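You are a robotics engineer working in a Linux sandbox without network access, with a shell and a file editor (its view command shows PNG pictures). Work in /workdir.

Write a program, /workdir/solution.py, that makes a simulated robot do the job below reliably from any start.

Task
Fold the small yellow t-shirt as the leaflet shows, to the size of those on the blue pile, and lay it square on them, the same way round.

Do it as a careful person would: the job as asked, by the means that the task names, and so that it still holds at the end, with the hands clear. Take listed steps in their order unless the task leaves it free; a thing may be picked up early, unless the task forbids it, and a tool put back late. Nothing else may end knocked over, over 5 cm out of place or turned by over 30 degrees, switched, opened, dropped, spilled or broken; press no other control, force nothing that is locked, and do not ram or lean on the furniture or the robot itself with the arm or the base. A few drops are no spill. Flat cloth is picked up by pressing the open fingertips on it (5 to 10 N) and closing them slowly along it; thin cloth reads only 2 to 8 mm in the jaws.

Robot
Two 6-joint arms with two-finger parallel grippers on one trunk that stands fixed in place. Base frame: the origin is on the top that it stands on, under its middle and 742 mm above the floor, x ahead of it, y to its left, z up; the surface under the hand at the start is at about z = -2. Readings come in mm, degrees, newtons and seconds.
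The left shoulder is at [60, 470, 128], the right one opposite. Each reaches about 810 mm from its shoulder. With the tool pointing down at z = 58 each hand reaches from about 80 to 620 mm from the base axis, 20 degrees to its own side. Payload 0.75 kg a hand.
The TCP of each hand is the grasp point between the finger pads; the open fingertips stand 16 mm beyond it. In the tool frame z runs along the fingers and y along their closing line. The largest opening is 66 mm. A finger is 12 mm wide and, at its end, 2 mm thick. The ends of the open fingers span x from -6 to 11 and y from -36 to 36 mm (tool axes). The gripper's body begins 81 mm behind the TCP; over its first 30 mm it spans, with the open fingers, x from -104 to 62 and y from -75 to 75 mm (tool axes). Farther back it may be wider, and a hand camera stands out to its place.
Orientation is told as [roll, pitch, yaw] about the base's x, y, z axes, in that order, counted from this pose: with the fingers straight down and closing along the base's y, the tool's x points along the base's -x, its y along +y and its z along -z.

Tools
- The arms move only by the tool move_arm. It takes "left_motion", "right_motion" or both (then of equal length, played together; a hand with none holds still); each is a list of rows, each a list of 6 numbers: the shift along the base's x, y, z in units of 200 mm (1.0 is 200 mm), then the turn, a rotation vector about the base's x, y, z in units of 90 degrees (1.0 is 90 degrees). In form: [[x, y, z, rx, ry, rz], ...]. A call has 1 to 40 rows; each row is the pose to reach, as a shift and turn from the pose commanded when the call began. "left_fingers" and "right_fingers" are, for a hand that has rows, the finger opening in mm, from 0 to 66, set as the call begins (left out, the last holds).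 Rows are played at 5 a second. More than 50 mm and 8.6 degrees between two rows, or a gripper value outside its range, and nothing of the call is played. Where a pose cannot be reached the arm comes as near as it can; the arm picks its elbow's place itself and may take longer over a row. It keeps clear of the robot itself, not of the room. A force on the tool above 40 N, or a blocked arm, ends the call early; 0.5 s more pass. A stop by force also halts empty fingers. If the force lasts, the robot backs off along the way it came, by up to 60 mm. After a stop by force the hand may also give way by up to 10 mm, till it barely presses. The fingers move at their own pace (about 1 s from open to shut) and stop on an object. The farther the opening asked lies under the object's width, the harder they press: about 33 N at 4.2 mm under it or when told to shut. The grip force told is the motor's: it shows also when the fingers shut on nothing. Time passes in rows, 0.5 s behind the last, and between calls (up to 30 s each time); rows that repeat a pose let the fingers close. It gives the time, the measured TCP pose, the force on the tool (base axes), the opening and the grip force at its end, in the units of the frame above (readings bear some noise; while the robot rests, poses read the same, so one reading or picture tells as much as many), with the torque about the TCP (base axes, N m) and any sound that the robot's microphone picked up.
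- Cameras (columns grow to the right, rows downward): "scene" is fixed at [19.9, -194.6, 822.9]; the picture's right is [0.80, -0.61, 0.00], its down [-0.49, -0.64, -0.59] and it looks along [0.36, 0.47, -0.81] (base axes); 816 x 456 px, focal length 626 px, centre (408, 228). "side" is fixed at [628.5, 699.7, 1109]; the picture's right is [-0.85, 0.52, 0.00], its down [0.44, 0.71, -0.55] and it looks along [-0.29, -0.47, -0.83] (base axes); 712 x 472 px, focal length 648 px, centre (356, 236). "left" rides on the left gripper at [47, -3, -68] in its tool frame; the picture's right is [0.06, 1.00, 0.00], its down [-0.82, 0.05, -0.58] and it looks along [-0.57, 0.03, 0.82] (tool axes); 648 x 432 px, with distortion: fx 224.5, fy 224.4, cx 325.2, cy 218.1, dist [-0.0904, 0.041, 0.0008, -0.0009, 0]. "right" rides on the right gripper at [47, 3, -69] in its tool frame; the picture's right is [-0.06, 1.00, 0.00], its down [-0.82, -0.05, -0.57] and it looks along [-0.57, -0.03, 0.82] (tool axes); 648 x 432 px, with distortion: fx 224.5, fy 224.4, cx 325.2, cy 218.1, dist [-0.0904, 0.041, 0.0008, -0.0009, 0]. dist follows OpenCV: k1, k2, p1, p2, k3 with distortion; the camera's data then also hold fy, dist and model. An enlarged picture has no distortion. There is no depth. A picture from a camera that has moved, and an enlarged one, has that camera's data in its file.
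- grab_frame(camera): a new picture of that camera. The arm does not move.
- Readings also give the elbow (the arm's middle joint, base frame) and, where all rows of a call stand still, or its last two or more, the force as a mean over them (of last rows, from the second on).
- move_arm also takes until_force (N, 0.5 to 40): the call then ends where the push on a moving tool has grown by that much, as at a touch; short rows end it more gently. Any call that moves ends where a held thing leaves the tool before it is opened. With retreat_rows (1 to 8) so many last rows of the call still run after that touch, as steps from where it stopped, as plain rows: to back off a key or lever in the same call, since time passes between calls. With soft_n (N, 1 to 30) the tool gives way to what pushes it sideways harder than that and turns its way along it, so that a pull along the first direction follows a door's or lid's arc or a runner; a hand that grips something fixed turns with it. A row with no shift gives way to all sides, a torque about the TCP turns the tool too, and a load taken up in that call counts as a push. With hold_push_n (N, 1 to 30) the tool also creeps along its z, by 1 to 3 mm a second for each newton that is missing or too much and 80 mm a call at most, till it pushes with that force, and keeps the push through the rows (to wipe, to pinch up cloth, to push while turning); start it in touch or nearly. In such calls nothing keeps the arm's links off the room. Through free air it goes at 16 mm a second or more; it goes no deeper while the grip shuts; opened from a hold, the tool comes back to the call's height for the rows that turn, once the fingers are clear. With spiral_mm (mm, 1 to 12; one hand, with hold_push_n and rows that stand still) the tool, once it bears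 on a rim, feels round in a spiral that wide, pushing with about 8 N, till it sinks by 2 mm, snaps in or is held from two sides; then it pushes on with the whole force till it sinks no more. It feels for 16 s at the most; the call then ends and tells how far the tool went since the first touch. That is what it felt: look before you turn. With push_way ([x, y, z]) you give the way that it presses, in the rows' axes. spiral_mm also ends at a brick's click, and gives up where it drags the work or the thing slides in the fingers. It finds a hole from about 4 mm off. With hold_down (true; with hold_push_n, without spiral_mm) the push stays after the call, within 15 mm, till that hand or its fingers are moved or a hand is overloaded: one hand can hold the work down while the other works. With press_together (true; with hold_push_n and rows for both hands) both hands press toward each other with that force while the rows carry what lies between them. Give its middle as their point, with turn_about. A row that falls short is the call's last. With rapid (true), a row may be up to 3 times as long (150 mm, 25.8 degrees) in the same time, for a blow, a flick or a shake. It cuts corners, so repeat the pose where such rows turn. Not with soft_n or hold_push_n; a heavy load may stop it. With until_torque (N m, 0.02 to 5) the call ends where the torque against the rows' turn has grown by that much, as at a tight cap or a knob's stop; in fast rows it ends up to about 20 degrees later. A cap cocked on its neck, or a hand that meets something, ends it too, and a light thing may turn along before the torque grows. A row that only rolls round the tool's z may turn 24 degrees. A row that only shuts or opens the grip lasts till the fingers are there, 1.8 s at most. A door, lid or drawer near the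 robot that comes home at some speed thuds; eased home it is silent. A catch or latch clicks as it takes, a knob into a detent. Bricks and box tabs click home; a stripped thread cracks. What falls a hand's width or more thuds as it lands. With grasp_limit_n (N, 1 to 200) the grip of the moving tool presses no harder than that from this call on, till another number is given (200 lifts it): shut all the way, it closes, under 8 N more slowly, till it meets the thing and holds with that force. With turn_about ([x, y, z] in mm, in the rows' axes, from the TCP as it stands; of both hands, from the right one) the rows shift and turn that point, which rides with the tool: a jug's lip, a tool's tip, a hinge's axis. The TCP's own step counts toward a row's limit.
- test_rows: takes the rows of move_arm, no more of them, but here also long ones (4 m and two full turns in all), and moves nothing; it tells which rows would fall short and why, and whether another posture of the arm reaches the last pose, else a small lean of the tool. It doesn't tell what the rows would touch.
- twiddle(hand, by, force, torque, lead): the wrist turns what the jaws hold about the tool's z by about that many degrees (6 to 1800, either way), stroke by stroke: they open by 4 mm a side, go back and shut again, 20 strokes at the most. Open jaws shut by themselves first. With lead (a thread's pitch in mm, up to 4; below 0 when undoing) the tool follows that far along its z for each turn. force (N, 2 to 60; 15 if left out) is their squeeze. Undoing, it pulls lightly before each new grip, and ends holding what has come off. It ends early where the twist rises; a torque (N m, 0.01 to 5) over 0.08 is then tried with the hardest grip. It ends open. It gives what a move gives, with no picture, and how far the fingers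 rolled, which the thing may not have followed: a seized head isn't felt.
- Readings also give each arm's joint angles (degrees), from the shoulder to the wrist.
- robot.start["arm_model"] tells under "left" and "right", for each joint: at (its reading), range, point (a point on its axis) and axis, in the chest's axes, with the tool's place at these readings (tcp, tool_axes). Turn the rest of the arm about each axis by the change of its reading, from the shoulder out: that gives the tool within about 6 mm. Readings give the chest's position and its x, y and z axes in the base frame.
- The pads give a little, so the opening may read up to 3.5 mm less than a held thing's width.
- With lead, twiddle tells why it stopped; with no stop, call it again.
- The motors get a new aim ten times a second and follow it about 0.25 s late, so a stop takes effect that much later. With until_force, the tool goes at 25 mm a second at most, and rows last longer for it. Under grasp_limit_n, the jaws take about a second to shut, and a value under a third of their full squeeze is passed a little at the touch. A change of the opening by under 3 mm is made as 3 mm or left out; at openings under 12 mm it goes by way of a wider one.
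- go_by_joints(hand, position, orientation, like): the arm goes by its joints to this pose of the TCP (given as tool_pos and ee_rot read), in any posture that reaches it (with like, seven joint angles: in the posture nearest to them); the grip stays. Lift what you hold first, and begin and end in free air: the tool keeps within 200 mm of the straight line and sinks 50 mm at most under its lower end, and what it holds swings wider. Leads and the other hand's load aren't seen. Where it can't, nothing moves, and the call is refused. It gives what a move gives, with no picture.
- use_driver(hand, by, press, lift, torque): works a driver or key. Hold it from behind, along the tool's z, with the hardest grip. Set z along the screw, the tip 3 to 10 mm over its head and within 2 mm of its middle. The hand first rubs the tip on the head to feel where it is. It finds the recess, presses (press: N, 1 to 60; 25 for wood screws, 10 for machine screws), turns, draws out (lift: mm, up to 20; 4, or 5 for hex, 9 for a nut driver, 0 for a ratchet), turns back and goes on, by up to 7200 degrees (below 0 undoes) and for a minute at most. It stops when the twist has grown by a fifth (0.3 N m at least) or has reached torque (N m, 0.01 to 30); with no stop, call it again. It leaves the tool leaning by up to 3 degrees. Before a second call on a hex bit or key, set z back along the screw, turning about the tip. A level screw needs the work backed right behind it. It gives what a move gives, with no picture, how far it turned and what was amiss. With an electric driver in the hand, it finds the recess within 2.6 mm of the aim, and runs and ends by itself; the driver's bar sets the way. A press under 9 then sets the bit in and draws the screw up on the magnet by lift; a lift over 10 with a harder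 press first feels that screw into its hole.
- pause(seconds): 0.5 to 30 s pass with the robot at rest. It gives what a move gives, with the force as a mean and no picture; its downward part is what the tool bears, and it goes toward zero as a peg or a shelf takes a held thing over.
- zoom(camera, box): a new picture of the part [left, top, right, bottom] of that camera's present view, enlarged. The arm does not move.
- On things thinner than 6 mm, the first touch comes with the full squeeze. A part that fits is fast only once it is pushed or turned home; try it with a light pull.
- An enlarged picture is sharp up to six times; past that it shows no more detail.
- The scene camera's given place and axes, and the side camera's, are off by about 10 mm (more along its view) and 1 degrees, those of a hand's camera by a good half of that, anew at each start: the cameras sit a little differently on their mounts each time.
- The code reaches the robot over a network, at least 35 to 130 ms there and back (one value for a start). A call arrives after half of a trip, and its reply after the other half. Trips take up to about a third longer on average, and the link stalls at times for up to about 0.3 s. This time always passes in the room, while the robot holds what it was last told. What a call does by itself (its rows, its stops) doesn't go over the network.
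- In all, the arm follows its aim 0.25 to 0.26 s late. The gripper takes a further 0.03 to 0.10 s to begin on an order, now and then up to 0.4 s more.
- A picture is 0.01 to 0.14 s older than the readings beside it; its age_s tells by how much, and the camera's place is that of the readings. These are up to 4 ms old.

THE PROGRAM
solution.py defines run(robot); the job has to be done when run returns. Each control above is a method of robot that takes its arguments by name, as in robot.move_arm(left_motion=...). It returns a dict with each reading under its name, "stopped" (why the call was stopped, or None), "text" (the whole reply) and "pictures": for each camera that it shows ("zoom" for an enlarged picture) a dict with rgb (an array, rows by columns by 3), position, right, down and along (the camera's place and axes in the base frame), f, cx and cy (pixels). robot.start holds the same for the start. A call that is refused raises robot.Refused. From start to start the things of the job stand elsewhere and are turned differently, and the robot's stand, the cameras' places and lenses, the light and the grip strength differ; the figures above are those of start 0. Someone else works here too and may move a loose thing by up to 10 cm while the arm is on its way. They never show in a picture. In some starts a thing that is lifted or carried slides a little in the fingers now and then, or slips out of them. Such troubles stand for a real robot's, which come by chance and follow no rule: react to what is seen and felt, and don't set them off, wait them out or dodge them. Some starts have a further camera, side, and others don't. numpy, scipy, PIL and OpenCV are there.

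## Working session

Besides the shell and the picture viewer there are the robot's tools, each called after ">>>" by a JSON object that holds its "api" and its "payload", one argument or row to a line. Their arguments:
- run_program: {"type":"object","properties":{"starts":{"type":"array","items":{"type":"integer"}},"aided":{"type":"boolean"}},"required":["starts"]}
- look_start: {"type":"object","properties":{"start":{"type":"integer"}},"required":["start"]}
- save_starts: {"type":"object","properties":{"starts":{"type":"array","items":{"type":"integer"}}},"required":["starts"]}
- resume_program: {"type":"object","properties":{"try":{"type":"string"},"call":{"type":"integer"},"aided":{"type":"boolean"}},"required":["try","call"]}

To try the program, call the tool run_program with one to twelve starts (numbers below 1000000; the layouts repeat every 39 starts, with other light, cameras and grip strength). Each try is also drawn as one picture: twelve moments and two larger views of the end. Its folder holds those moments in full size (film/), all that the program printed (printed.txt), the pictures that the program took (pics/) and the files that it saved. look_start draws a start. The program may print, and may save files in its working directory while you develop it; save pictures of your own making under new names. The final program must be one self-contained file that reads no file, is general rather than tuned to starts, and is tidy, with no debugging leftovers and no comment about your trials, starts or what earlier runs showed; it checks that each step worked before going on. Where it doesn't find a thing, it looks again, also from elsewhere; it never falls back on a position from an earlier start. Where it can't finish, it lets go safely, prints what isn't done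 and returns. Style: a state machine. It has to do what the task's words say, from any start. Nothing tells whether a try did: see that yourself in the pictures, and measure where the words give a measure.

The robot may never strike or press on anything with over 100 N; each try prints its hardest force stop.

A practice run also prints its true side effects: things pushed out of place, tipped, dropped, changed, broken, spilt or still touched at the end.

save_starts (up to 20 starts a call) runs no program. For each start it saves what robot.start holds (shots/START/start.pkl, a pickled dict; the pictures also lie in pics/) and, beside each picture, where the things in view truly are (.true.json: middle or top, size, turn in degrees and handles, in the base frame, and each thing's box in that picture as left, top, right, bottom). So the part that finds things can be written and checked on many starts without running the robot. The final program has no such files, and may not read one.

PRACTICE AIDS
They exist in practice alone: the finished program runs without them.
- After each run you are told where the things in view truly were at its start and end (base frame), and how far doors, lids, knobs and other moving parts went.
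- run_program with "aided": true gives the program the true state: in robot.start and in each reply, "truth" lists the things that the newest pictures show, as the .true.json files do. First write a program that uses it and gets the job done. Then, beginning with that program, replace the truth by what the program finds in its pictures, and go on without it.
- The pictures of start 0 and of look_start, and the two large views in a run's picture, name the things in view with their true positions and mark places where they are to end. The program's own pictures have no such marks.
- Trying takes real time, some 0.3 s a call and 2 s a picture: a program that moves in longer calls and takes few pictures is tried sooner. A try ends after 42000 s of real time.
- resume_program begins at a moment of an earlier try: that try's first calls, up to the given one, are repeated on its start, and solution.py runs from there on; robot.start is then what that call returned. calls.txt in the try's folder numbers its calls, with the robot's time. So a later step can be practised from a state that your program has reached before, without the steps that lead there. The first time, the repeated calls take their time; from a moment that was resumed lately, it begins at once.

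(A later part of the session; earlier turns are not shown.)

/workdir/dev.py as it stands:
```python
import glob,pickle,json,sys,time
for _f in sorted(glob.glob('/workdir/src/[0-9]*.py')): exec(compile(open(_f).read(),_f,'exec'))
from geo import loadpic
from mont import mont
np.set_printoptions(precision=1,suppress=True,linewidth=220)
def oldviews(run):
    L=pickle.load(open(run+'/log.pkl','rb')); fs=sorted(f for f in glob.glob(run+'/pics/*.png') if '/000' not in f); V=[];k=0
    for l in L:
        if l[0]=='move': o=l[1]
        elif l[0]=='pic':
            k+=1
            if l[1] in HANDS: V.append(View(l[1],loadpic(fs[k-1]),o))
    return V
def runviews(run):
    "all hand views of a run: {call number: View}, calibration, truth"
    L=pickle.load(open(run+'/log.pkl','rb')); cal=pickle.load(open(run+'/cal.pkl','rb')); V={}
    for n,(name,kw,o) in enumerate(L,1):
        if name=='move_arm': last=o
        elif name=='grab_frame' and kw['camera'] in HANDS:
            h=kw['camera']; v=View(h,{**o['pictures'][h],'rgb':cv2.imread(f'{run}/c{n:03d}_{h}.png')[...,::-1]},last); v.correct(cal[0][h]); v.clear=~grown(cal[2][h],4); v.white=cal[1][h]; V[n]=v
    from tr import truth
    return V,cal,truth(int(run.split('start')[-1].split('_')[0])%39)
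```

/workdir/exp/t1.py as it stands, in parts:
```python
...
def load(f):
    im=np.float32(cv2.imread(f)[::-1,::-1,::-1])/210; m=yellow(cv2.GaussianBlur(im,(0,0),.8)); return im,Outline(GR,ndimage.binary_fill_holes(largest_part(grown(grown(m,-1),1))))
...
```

```bash
cd /workdir; for s in 1366 1369 1371 1376 1377 1385 1370 1388 1395 1372 1367 1382; do echo "== $s"; grep -h "NOTE end\|BLOCK\|TROUBLE\|NOTE pile" runs/022_start$s/notes.txt | cut -c1-200; done; cat zo.py; cat crop.py
```

```text
== 1366
NOTE end 22 slope 0.1 short 58
NOTE pile [ 111 -246    3] [ 107 -246    4] [ 106 -257    1]
BLOCK strip [488 -22] 179.2 [429 170  13  20]
NOTE pile [ 110 -247    3] [ 107 -246    4] [ 106 -257    1]
BLOCK packet [325  -6] -178.0 [227 180   2   3]
BLOCK laid [  1 -14] 5.4 [205 189   2   4] [ 109 -247    3] [ 112 -245    2] [ 111 -257   -1] [53] uncurl
BLOCK laid [  3 -13] 5.4 [213 190   4   6] [ 108 -247    4] [ 112 -246    2] [ 111 -257   -1] [53] square_up
BLOCK laid [ 1 -6] 2.4 [210 189   2   7] [ 108 -247    3] [ 112 -246    2] [ 111 -257   -1] [53] square_up
BLOCK laid [ 0 -6] 2.8 [210 189   2   9] [ 109 -247    2] [ 112 -246    2] [ 111 -257   -1] [52] finish
== 1369
NOTE end 42 slope 0.1 short 66
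NOTE pile [ 126 -211    7] [ 123 -211    7] [ 125 -213    5]
BLOCK strip [485  72] 178.3 [430 158  10   3]
NOTE pile [ 126 -211    7] [ 123 -211    7] [ 125 -213    5]
BLOCK packet [327 103] 178.9 [227 165   6   4]
BLOCK laid [ 0 -9] 3.1 [215 184  10  10] [ 123 -215    8] [ 123 -211    7] [ 125 -213    5] [47] uncurl
BLOCK laid [ 1 -8] 2.8 [214 184   9  10] [ 122 -217    8] [ 123 -212    7] [ 125 -213    5] [47] square_up
BLOCK laid [ 2 -2] -0.1 [211 184  12  10] [ 124 -215    8] [ 124 -211    7] [ 126 -213    5] [49] finish
== 1371
NOTE end 22 slope 0.22 short 62
NOTE pile [ 266 -235   -7] [ 263 -234   -7] [ 261 -248  -10]
BLOCK strip [457 136] -177.7 [425 173   8   5]
NOTE pile [ 265 -235   -7] [ 263 -234   -7] [ 261 -248  -10]
BLOCK packet [316 137] -177.2 [227 177   1   4]
BLOCK laid [ 0 -8] 4.1 [212 185   4   5] [ 264 -236   -7] [ 269 -236   -9] [ 266 -248  -11] [51] uncurl
BLOCK laid [ 1 -8] 3.7 [213 183   3   5] [ 262 -236   -7] [ 269 -236   -9] [ 266 -248  -11] [49] square_up
BLOCK laid [ 2 -5] 2.3 [212 184   4   6] [ 262 -235   -7] [ 269 -236   -9] [ 266 -248  -11] [43] square_up
BLOCK laid [ 0 -5] 1.8 [212 184   4   7] [ 262 -234   -7] [ 269 -236   -9] [ 266 -248  -11] [43] finish
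== 1376
NOTE end 42 slope 0.22 short 58
NOTE pile [ 205 -256   11] [ 206 -255   10] [ 208 -257    8]
BLOCK strip [502  11] -169.3 [430 163   4   6]
NOTE pile [ 203 -257   10] [ 206 -255   10] [ 208 -257    8]
BLOCK packet [326 -17] -166.1 [219 164   6   5]
BLOCK laid [-12   1] -2.4 [216 183   2   9] [ 204 -252   11] [ 212 -255    8] [ 209 -257    8] [49] uncurl
BLOCK laid [-12   0] -2.8 [216 184   2   8] [ 203 -253   10] [ 212 -255    8] [ 209 -257    8] [48] square_up
BLOCK laid [-15   0] -2.3 [219 186   3   9] [ 213 -251   10] [ 221 -255    8] [ 217 -256    8] [49] square_up
BLOCK laid [-15  -3] -1.3 [220 186   3  11] [ 223 -251   10] [ 231 -255    8] [ 227 -256    8] [49] finish
== 1377
NOTE end 22 slope 0.1 short 66
NOTE pile [ 161 -210   -2] [ 165 -208   -2] [ 164 -217   -5]
TROUBLE lay_by_hem the left hand did not get there 
BLOCK strip [438  99] 174.8 [425 157  11  11]
NOTE pile [ 161 -211   -3] [ 165 -208   -2] [ 164 -217   -5]
BLOCK packet [326 121] 174.8 [228 157   4   6]
BLOCK laid [ 0 -2] -0.9 [218 171   3   5] [ 158 -212   -4] [ 169 -208   -3] [ 167 -217   -5] [49] uncurl
BLOCK laid [ 1 -2] -0.6 [216 170   3   6] [ 158 -212   -4] [ 169 -208   -3] [ 167 -217   -5] [47] square_up
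BLOCK laid [ 0 -1] -1.1 [215 171   5   7] [ 159 -211   -5] [ 169 -209   -2] [ 168 -217   -5] [46] square_up
BLOCK laid [0 0] -2.3 [216 171   5  10] [ 162 -211   -5] [ 171 -210   -1] [ 170 -218   -4] [46] finish
== 1385
NOTE end 42 slope 0.1 short 62
NOTE pile [ 146 -247  -15] [ 153 -246  -15] [ 149 -252  -17]
BLOCK strip [464  18] 164.0 [420 167  14  21]
NOTE pile [ 146 -247  -15] [ 153 -246  -15] [ 149 -252  -17]
BLOCK packet [322  76] 161.3 [223 179   2  19]
BLOCK laid [ 1 -3] 0.2 [210 184   3   6] [ 142 -247  -15] [ 153 -246  -15] [ 149 -252  -17] [50] uncurl
BLOCK laid [ 2 -2] -0.5 [213 183   3   5] [ 142 -250  -16] [ 153 -248  -16] [ 148 -253  -18] [49] finish
== 1370
NOTE end 22 slope 0.22 short 58
NOTE pile [  -7 -201  -13] [  -6 -202  -12] [ -10 -217  -15]
BLOCK strip [480  47] 175.5 [426 186  11  16]
NOTE pile [  -7 -202  -13] [  -6 -202  -12] [ -10 -217  -15]
BLOCK packet [326  85] 174.1 [223 191  27  10]
TROUBLE carry_to_pile the folds did not give the pile's size 
== 1388
NOTE end 42 slope 0.22 short 66
NOTE pile [ 106 -236  -17] [ 106 -237  -19] [ 100 -240  -21]
TROUBLE make_room the right hand did not get there 
BLOCK strip [485 -49] 174.0 [438 177  12  15]
NOTE pile [ 105 -238  -18] [ 106 -237  -19] [ 100 -240  -21]
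BLOCK packet [309 -33] 174.6 [227 186   4   2]
BLOCK laid [ 0 -3] 2.6 [216 193   1   3] [ 105 -238  -18] [ 106 -237  -19] [ 100 -240  -21] [49] uncurl
BLOCK laid [0 1] 0.3 [218 195   2   2] [ 104 -238  -17] [ 106 -237  -19] [ 100 -240  -21] [42] square_up
BLOCK laid [2 0] -1.0 [217 189   2   6] [ 104 -238  -17] [ 106 -237  -19] [ 100 -240  -21] [41] square_up
BLOCK laid [0 0] -1.1 [218 189   2   6] [ 105 -237  -18] [ 106 -237  -19] [ 100 -240  -21] [43] finish
== 1395
NOTE end 22 slope 0.1 short 62
NOTE pile [ 212 -237  -20] [ 213 -235  -20] [ 208 -237  -22]
BLOCK strip [477  83] 178.0 [427 145   4   3]
NOTE pile [ 212 -237  -20] [ 213 -235  -20] [ 208 -237  -22]
BLOCK packet [319 100] -179.5 [218 148   3   5]
TROUBLE carry_to_pile the folds did not give the pile's size 
== 1372
NOTE end 42 slope 0.1 short 58
NOTE pile [  84 -188   12] [  89 -189   13] [  92 -193   11]
BLOCK strip [419 192] -173.2 [426 153   9   4]
NOTE pile [  84 -188   12] [  89 -189   13] [  92 -193   11]
BLOCK packet [306 165] -175.5 [220 163   4   3]
BLOCK laid [ 0 -9] 3.6 [210 175   5   7] [  86 -192   14] [  89 -189   13] [  92 -193   11] [48] uncurl
BLOCK laid [ 1 -6] 2.2 [208 176   4   6] [  86 -192   15] [  89 -189   13] [  92 -193   11] [48] square_up
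BLOCK laid [ 2 -5] 0.9 [207 174   6   8] [  86 -192   16] [  89 -189   13] [  92 -193   11] [47] square_up
BLOCK laid [ 2 -1] -1.3 [206 172   6   8] [  86 -190   15] [  89 -189   13] [  92 -193   11] [47] finish
== 1367
NOTE end 22 slope 0.22 short 66
NOTE pile [218 211 171] [212 209 172] [215 220 170]
BLOCK strip [61 -9] -10.7 [410 172  11  30]
NOTE pile [217 211 171] [212 209 172] [215 220 170]
BLOCK packet [188 -34] -7.2 [237 184   3   3]
BLOCK laid [ -2 128] -44.0 [295 157  20  32] [219 208 171] [212 209 172] [215 220 170] [46] take_off
== 1382
NOTE end 42 slope 0.22 short 62
NOTE pile [109 233 180] [ 99 237 180] [101 247 178]
TROUBLE spread_by_ends the left hand did not get there 
# zo.py cols size file... : raw pictures cropped about the yellow shirt
import sys,cv2,numpy as np,glob,os
cols,px=int(sys.argv[1]),int(sys.argv[2]); ims=[]
for pat in sys.argv[3:]:
  for f in sorted(glob.glob(pat if os.path.exists(pat) else 'runs/%s_start%s/c%s*.png'%tuple(pat.split('/')))):
    a=cv2.imread(f); h=cv2.cvtColor(cv2.blur(a,(3,3)),cv2.COLOR_BGR2HSV); m=np.uint8((h[...,0]>14)&(h[...,0]<34)&(h[...,1]>120)&(h[...,2]>50)); m=cv2.morphologyEx(m,cv2.MORPH_OPEN,np.ones((5,5)))
    if not m.any(): continue
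    x,y,w,hh=cv2.boundingRect(m); r=max(w,hh)*.62+8; M=np.array([[px/2/r,0,px/2-px/2/r*(x+w/2)],[0,px/2/r,px/2-px/2/r*(y+hh/2)]])
    b=cv2.warpAffine(a,M,(px,px),flags=cv2.INTER_CUBIC); cv2.putText(b,f[5:-4].replace('_start',' '),(2,12),0,.4,(0,0,255),1); ims.append(b)
while len(ims)%cols: ims.append(ims[0]*0)
cv2.imwrite('v/a.png',np.vstack([np.hstack(ims[i:i+cols]) for i in range(0,len(ims),cols)]))
# crop.py run cols size start/oNNN ... : views cropped about the shirt, 500 mm wide unless W=
import sys,cv2,numpy as np,glob,pickle,os
exec(open('dev.py').read())
run,cols,px=sys.argv[1],int(sys.argv[2]),int(sys.argv[3]); ims=[]; Wd=float(os.environ.get('W',540))
for f in sys.argv[4:]:
  s,ns=f.split('/'); fs=sorted(glob.glob(f'runs/{run}_*{s}*/o*.pkl'))
  if '-' in ns: a,b=map(int,ns.split('-')); fs=[g for g in fs if a<=int(g[-7:-4])<=b]
  elif ns=='last': fs=fs[-1:]
  else: fs=[g for g in fs if int(g[-7:-4]) in map(int,ns.split(','))]
  for g in fs:
    t,im=pickle.load(open(g,'rb')); im=np.float32(im); m=largest_part(grown(is_yellow(im),-2)); P=MAP.xy[m]; c=(P.min(0)+P.max(0))/2
    G=Grid(c-Wd/2,c+Wd/2-1e-3,Wd/px); a=cv2.remap(im,np.float32(MAP.pixel(G.xy)),None,cv2.INTER_LINEAR); a=np.uint8(np.clip(a[...,::-1]*210,0,255)).copy()
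    if t and os.environ.get('T'):
        for k,p in enumerate(t['own_corners']): cv2.circle(a,tuple(np.int_(G.pixel(p)).tolist()),3,[(255,0,0),(255,0,0),(0,0,255),(0,0,255)][k],-1)
    if os.environ.get('G'):
        L=pickle.load(open(os.path.dirname(g)+'/log.pkl','rb'))
        for nm,kw,o in L[int(g[-7:-4]):]:
            if nm=='grab_frame' and kw['camera'] in HANDS: break
            if 'hold_push_n' in kw:
                for h in HANDS:
                    if h+'_motion' in kw:
                        e=pickle.load(open(os.path.dirname(g)+'/cal.pkl','rb'))[0][h]; p,A=forward(h,inverse(h,*read_pose(o,h))+e[:6]); q=np.int_(G.pixel([p+17*A[:,1],p-17*A[:,1]])).tolist()
                        cv2.line(a,q[0],q[1],(0,200,0) if o[h+'_gripper_width']>.7 else (255,0,255),2)
    a=np.ascontiguousarray(a[::-1,::-1][:px,:px]); cv2.putText(a,s+' '+g[-7:-4],(2,12),0,.4,(0,0,255),1); ims.append(a)
while len(ims)%cols: ims.append(ims[0]*0)
cv2.imwrite(os.environ.get('O','v/a.png'),np.vstack([np.hstack(ims[i:i+cols]) for i in range(0,len(ims),cols)]))
```

```bash
cd /workdir && T=1 W=320 python3 crop.py 022 4 400 1366/last 1369/last 1371/last 1376/last 1377/last 1385/last 1388/last 1372/last
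```

```text
(no output)
```

View /workdir/v/a.png

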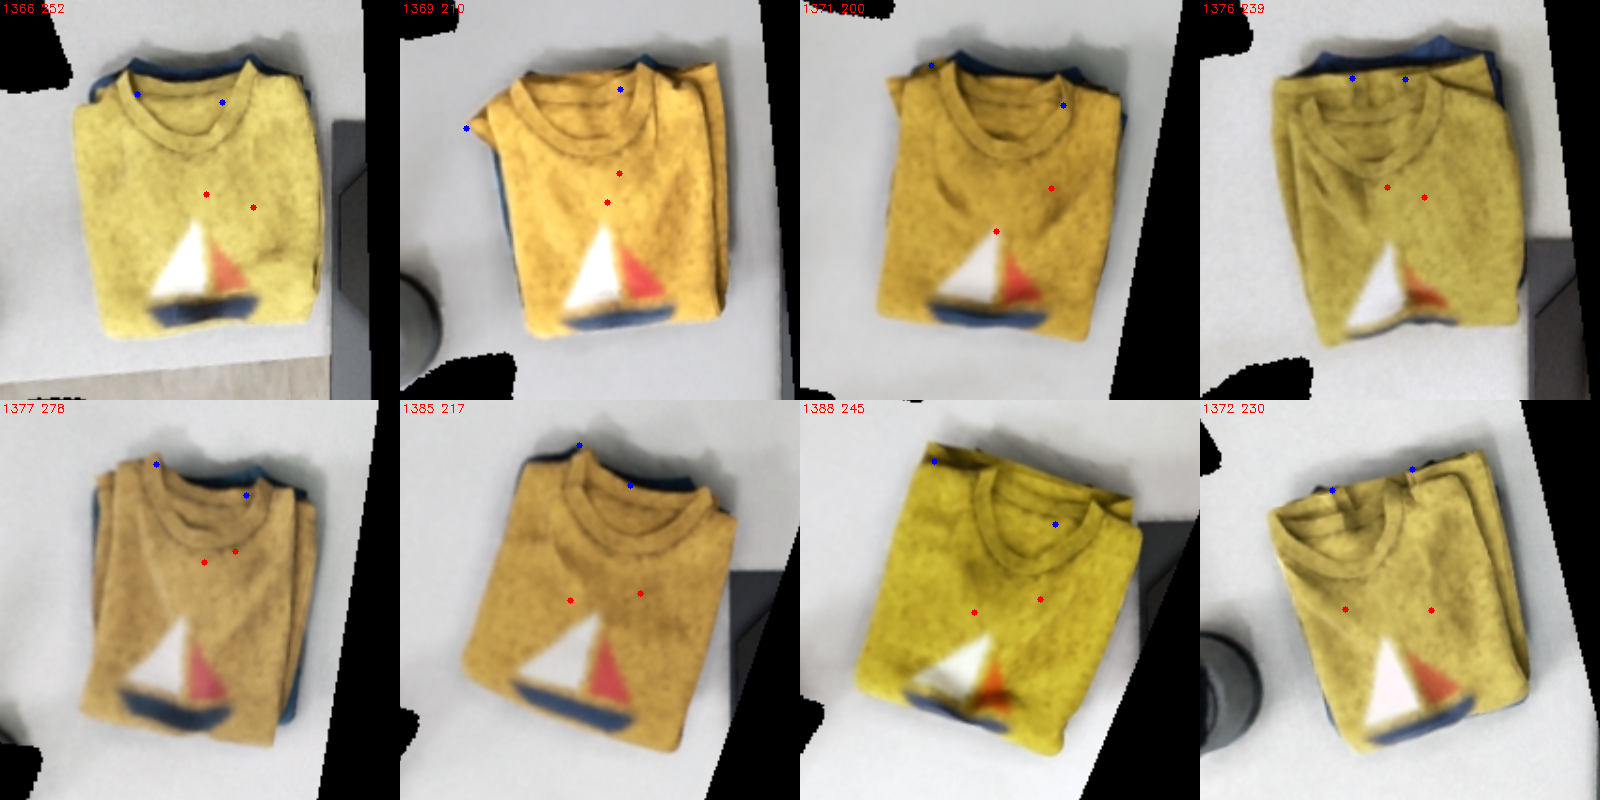

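View /workdir/runs/022_start1385/film.png

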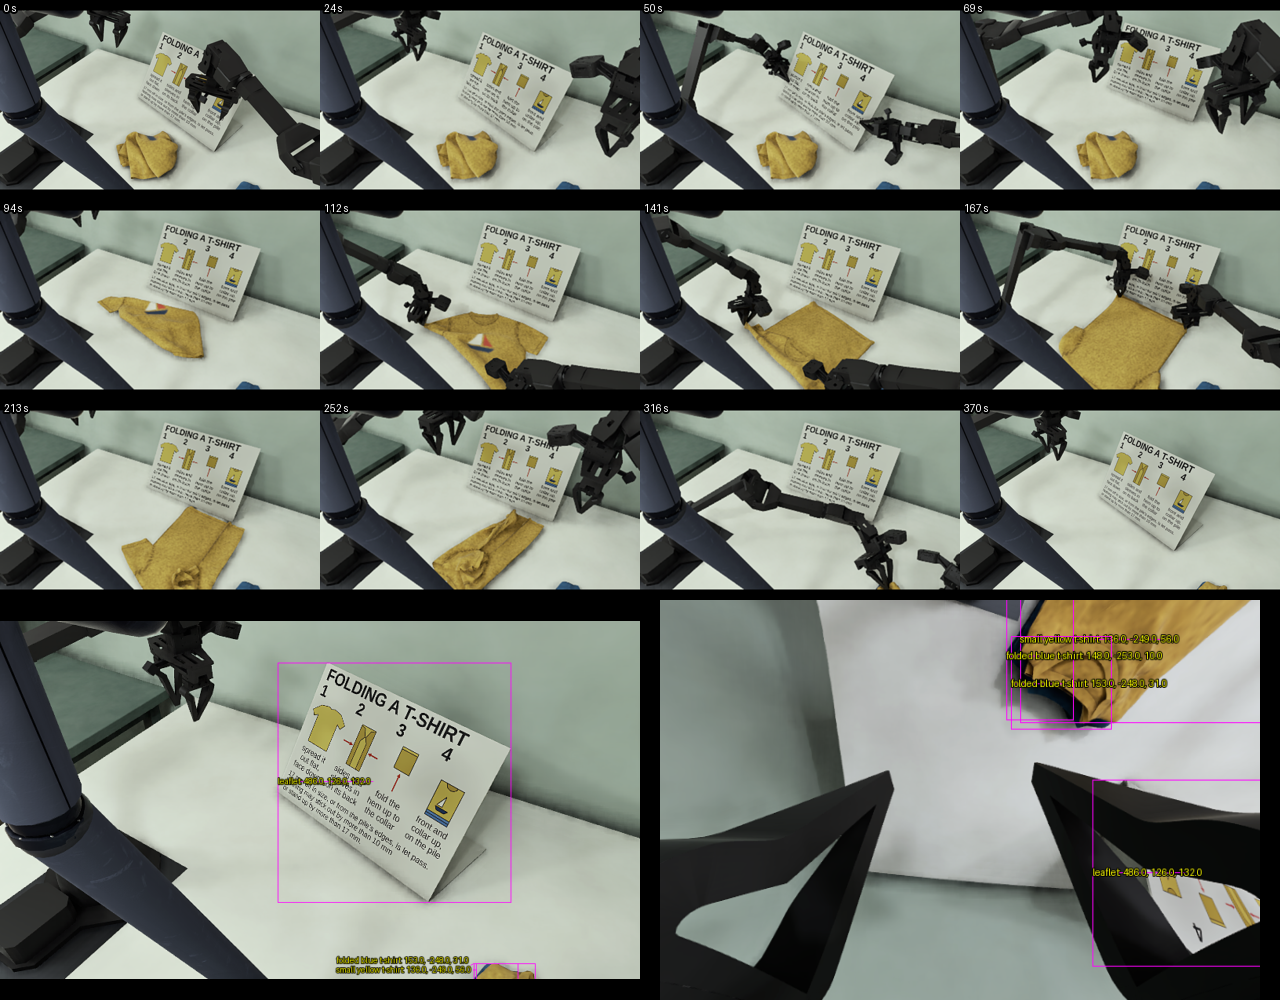

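```bash
cd /workdir && cat > fin.py <<'E'
# fin.py RUN : true measures of the laid shirt against the top blue shirt
import sys,glob,pickle,numpy as np
np.set_printoptions(precision=0,suppress=True,linewidth=200)
for d in sorted(glob.glob(f'runs/{sys.argv[1]}_start*')):
    L=pickle.load(open(d+'/log.pkl','rb')); y=b=None
    for nm,kw,o in L:
        for t in o.get('truth') or []:
            if 'yellow' in t['name']: y=t
            if 'blue' in t['name'] and t['centre'][2]>17: b=t
    print(d[5:]); 
    if len(sys.argv)>2: print(y); print(b)
E
python3 fin.py 022 v | head -n 24
```

```text
022_start1366
{'name': 'small yellow t-shirt', 'centre': [92.0, -252.0, 50.0], 'corners': [[201.0, -325.0, 46.0], [173.0, -146.0, 43.0], [-9.0, -175.0, 47.0], [6.0, -334.0, 52.0]], 'top_z': 82.0, 'own_corners': [[189.0, -197.0, 38.0], [183.0, -265.0, 47.0], [99.0, -290.0, 45.0], [109.0, -252.0, 52.0]], 'lies_open': 0.26, 'neck': [196.0, -240.0, 38.0]}
{'name': 'folded blue t-shirt', 'centre': [112.0, -246.0, 26.0], 'size': [189.0, 229.0, 21.0], 'yaw': -88.0, 'tilt': 0, 'foot_top_z': [16.0, 36.0]}
022_start1367
{'name': 'small yellow t-shirt', 'centre': [244.0, 167.0, 43.0], 'corners': [[123.0, 266.0, 51.0], [241.0, 23.0, 8.0], [363.0, 68.0, 2.0], [217.0, 300.0, 45.0]], 'top_z': 77.0, 'own_corners': [[286.0, 89.0, 1.0], [236.0, 30.0, 1.0], [218.0, 204.0, 46.0], [231.0, 189.0, 53.0]], 'lies_open': 0.3, 'neck': [123.0, 226.0, 39.0]}
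{'name': 'folded blue t-shirt', 'centre': [212.0, 209.0, 27.0], 'size': [189.0, 229.0, 21.0], 'yaw': 82.0, 'tilt': 0, 'foot_top_z': [17.0, 38.0]}
022_start1369
{'name': 'small yellow t-shirt', 'centre': [110.0, -221.0, 48.0], 'corners': [[224.0, -301.0, 45.0], [185.0, -106.0, 38.0], [9.0, -155.0, 49.0], [30.0, -304.0, 62.0]], 'top_z': 75.0, 'own_corners': [[178.0, -102.0, 46.0], [209.0, -225.0, 45.0], [119.0, -215.0, 50.0], [142.0, -224.0, 40.0]], 'lies_open': 0.25, 'neck': [205.0, -199.0, 44.0]}
{'name': 'folded blue t-shirt', 'centre': [124.0, -211.0, 24.0], 'size': [189.0, 229.0, 21.0], 'yaw': -83.0, 'tilt': 0, 'foot_top_z': [14.0, 35.0]}
022_start1370
{'name': 'small yellow t-shirt', 'centre': [221.0, 98.0, 10.0], 'corners': [[310.0, 1.0, 8.0], [320.0, 184.0, 12.0], [126.0, 201.0, 5.0], [118.0, 13.0, 13.0]], 'top_z': 47.0, 'own_corners': [[161.0, 230.0, 2.0], [121.0, 64.0, 6.0], [184.0, 55.0, 17.0], [203.0, 94.0, 27.0]], 'lies_open': 0.29, 'neck': [111.0, 113.0, -1.0]}
{'name': 'folded blue t-shirt', 'centre': [-6.0, -202.0, 28.0], 'size': [189.0, 229.0, 21.0], 'yaw': -102.0, 'tilt': 0, 'foot_top_z': [18.0, 39.0]}
022_start1371
{'name': 'small yellow t-shirt', 'centre': [249.0, -237.0, 55.0], 'corners': [[357.0, -147.0, 44.0], [164.0, -139.0, 50.0], [142.0, -304.0, 55.0], [342.0, -334.0, 51.0]], 'top_z': 78.0, 'own_corners': [[367.0, -182.0, 55.0], [335.0, -287.0, 48.0], [269.0, -278.0, 51.0], [234.0, -234.0, 46.0]], 'lies_open': 0.26, 'neck': [345.0, -242.0, 48.0]}
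{'name': 'folded blue t-shirt', 'centre': [269.0, -236.0, 31.0], 'size': [189.0, 229.0, 21.0], 'yaw': -99.0, 'tilt': 0, 'foot_top_z': [20.0, 41.0]}
022_start1372
{'name': 'small yellow t-shirt', 'centre': [78.0, -194.0, 47.0], 'corners': [[212.0, -252.0, 41.0], [156.0, -78.0, 36.0], [-35.0, -155.0, 40.0], [14.0, -290.0, 44.0]], 'top_z': 73.0, 'own_corners': [[173.0, -134.0, 54.0], [190.0, -198.0, 49.0], [77.0, -213.0, 50.0], [78.0, -144.0, 44.0]], 'lies_open': 0.25, 'neck': [157.0, -143.0, 52.0]}
{'name': 'folded blue t-shirt', 'centre': [89.0, -189.0, 24.0], 'size': [189.0, 229.0, 21.0], 'yaw': -77.0, 'tilt': 0, 'foot_top_z': [13.0, 34.0]}
022_start1376
{'name': 'small yellow t-shirt', 'centre': [197.0, -262.0, 48.0], 'corners': [[323.0, -323.0, 44.0], [306.0, -155.0, 38.0], [91.0, -198.0, 48.0], [108.0, -349.0, 47.0]], 'top_z': 73.0, 'own_corners': [[307.0, -219.0, 48.0], [306.0, -261.0, 48.0], [220.0, -247.0, 53.0], [212.0, -276.0, 43.0]], 'lies_open': 0.26, 'neck': [281.0, -235.0, 42.0]}
{'name': 'folded blue t-shirt', 'centre': [231.0, -255.0, 25.0], 'size': [189.0, 229.0, 21.0], 'yaw': -82.0, 'tilt': 0, 'foot_top_z': [15.0, 36.0]}
022_start1377
{'name': 'small yellow t-shirt', 'centre': [156.0, -214.0, 54.0], 'corners': [[262.0, -129.0, 52.0], [79.0, -122.0, 63.0], [45.0, -271.0, 52.0], [246.0, -303.0, 46.0]], 'top_z': 78.0, 'own_corners': [[270.0, -181.0, 47.0], [245.0, -253.0, 50.0], [191.0, -219.0, 60.0], [200.0, -244.0, 52.0]], 'lies_open': 0.24, 'neck': [253.0, -219.0, 47.0]}
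{'name': 'folded blue t-shirt', 'centre': [171.0, -210.0, 30.0], 'size': [189.0, 229.0, 21.0], 'yaw': -91.0, 'tilt': 0, 'foot_top_z': [20.0, 41.0]}
```

```bash
cd /workdir && cat > fin.py <<'E'
# fin.py RUN : true measures of the laid shirt against the top blue shirt
import sys,glob,pickle,numpy as np
np.set_printoptions(precision=0,suppress=True,linewidth=200)
for d in sorted(glob.glob(f'runs/{sys.argv[1]}_start*')):
    L=pickle.load(open(d+'/log.pkl','rb')); y=b=None
    for nm,kw,o in L:
        for t in o.get('truth') or []:
            if 'yellow' in t['name']: y=t
            if 'blue' in t['name'] and t['centre'][2]>17: b=t
    a=np.radians(b['yaw']+90); R=np.array([[np.cos(a),np.sin(a),0],[-np.sin(a),np.cos(a),0],[0,0,1]]); c=np.r_[b['centre'][:2],b['foot_top_z'][1]]
    f=lambda p:np.int_(np.round((np.array(p)-c)@R.T))
    if abs(f(y['centre'])).max()>60: continue
    C=f(y['corners']); C=C[np.argsort(np.arctan2(C[:,1],C[:,0]))]
    print(d[14:],'c',f(y['centre']),'corners',*C[:,:2],'hem',*f(y['own_corners'][:2])[:,:2],'neck',f(y['neck']),'top',y['top_z']-c[2])
E
python3 fin.py 022; grep -h "^places" runs/022_start*/notes.txt | sed 's/.*pile//' | cut -c1-60 | uniq | head -n 30
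```

```text
1366 c [-20  -5  14] corners [-109  -84] [ 86 -82] [64 98] [-118   75] hem [79 46] [ 70 -21] neck [84  3  2] top 46.0
1367 c [-38  37   5] corners [  8 -91] [ 96 -44] [-55 180] [-169  119] hem [-90 109] [-49 174] neck [90 -4  1] top 39.0
1369 c [-15  -8  13] corners [-105  -81] [  88 -102] [73 97] [-107   70] hem [ 67 102] [ 83 -24] neck [82  2  9] top 40.0
1371 c [-20  -4  14] corners [-115  -87] [ 87 -85] [ 73 102] [-119   79] hem [88 69] [ 73 -40] neck [76  6  7] top 37.0
1372 c [-12  -2  13] corners [-96 -82] [106 -89] [90 93] [-113   61] hem [94 35] [ 96 -31] neck [77 30 18] top 39.0
1376 c [-35  -2  12] corners [-135  -76] [ 82 -80] [88 89] [-131   76] hem [80 25] [ 73 -16] neck [52 13  6] top 37.0
1377 c [-15  -4  13] corners [-125  -63] [ 77 -92] [90 83] [-94  86] hem [98 31] [ 75 -42] neck [82 -8  6] top 37.0
1385 c [-16  -6  15] corners [-110  -97] [ 80 -93] [78 82] [-96  86] hem [98 44] [78 -5] neck [ 82 -12  14] top 41.0
1388 c [-15  -3  13] corners [-108  -86] [102 -81] [98 88] [-112   82] hem [84 82] [ 68 -26] neck [82 -8  6] top 37.0
 [ 111.4 -246.9] 3 [216.4 176.2   4.8   5.5  30.2] leaflet (
 [218.1 211.4] 171 [218.  178.4   4.4   5.6  31. ] leaflet N
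 [ 126.2 -211.9] 8 [217.5 178.6   4.8   5.9  26.2] leaflet (
 [  -7.3 -201.4] -14 [218.4 178.6   5.5   6.2  31.8] leaflet
 [ 266.4 -235.3] -7 [217.7 178.    4.9   5.6  34.8] leaflet 
 [  84.3 -188.8] 13 [215.7 177.2   6.2   5.6  26.3] leaflet 
 [ 205.5 -256. ] 11 [215.3 175.9   4.3   4.5  24.2] leaflet 
 [ 161.5 -210.9] -3 [215.8 175.9   3.8   4.7  32.4] leaflet 
 [109.6 233.7] 180 [215.8 175.5   4.8   4.4  30.1] leaflet N
 [ 146.7 -247.4] -15 [216.7 176.7   4.    5.6  32.9] leaflet
 [ 106.1 -236. ] -17 [217.8 177.9   5.1   5.7  32.4] leaflet
 [ 212.6 -237.1] -21 [215.5 177.8   5.3   6.5  36.1] leaflet
```

```bash
cd /workdir && for s in 1366 1369 1371 1376 1377 1385 1370 1388 1395 1372 1367 1382; do echo -n "$s: "; ls runs/022_start$s/o*.png | sed 's/.*\/o//; s/.png//' | tr '\n' ' '; echo; grep -h "ROUND" runs/022_start$s/notes.txt | sed 's/.*-> //' | tr '\n' ' '; echo; done; cat st.py | head -n 30
```

```text
1366: 053 066 085 107 122 138 149 165 177 194 208 218 236 252 
string_out spread_by_ends spread_by_ends lay_by_hem fold_side 
1369: 053 066 086 104 118 129 144 155 172 187 196 210 
string_out spread_by_ends lay_by_hem fold_side 
1371: 038 052 069 083 098 108 123 133 150 165 171 186 200 
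string_out spread_by_ends lay_by_hem fold_side 
1376: 057 070 085 103 121 135 146 161 171 188 203 212 225 239 
string_out spread_by_ends spread_by_ends lay_by_hem fold_side 
1377: 040 053 073 096 113 131 145 160 173 184 199 212 229 243 252 265 278 
string_out spread_by_ends spread_by_ends lay_by_hem spread_by_ends spread_by_ends lay_by_hem fold_side 
1385: 056 069 087 107 122 137 147 163 176 193 207 217 
string_out spread_by_ends spread_by_ends lay_by_hem fold_side 
1370: 059 073 091 115 132 150 163 182 195 219 
string_out spread_by_ends spread_by_ends lay_by_hem fold_side 
1388: 054 067 086 105 120 131 144 161 174 190 204 213 229 245 
string_out spread_by_ends spread_by_ends lay_by_hem fold_side 
1395: 052 066 084 104 122 140 154 168 182 199 
string_out spread_by_ends spread_by_ends lay_by_hem fold_side 
1372: 051 064 085 106 122 138 146 158 166 183 197 206 217 230 
string_out spread_by_ends spread_by_ends lay_by_hem fold_side 
1367: 043 057 074 094 113 126 144 160 173 
string_out spread_by_ends lay_by_hem fold_side 
1382: 037 050 062 081 098 118 136 148 
string_out string_out spread_by_ends spread_by_ends spread_by_ends lay_by_hem turn_over string_out finish 
# st.py RUN START : map crops in one row, scene pictures below
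import sys,os,glob,cv2,numpy as np
r,s=sys.argv[1:3]; n=len(glob.glob(f'runs/{r}_start{s}/o*.pkl'))
os.system(f'G=1 T=1 W={os.environ.get("W",480)} O=v/a.png python3 crop.py {r} 5 360 {s}/0-999')
a=cv2.imread('v/a.png'); x0,y0=map(int,os.environ.get('XY','230,170').split(','))
ims=[cv2.resize(cv2.imread(f)[y0:y0+260,x0:x0+390],(600,400),interpolation=cv2.INTER_CUBIC) for f in sorted(glob.glob(f'runs/{r}_start{s}/c*scene.png'))]
while len(ims)%3: ims.append(ims[0]*0)
cv2.imwrite('v/a.png',np.vstack([a]+[np.hstack(ims[i:i+3]) for i in range(0,len(ims),3)]))
```

```bash
cd /workdir && G=1 T=1 W=540 O=v/a.png python3 crop.py 022 6 330 1366/122-208 1369/104-187 1371/83-165 1376/121-203;  G=1 T=1 W=540 O=v/b.png python3 crop.py 022 6 330 1377/160-243 1385/122-207 1370/115-219 1388/120-204; G=1 T=1 W=540 O=v/c.png python3 crop.py 022 6 330 1395/104-199 1372/122-197 1367/74-173
```

```text
(no output)
```

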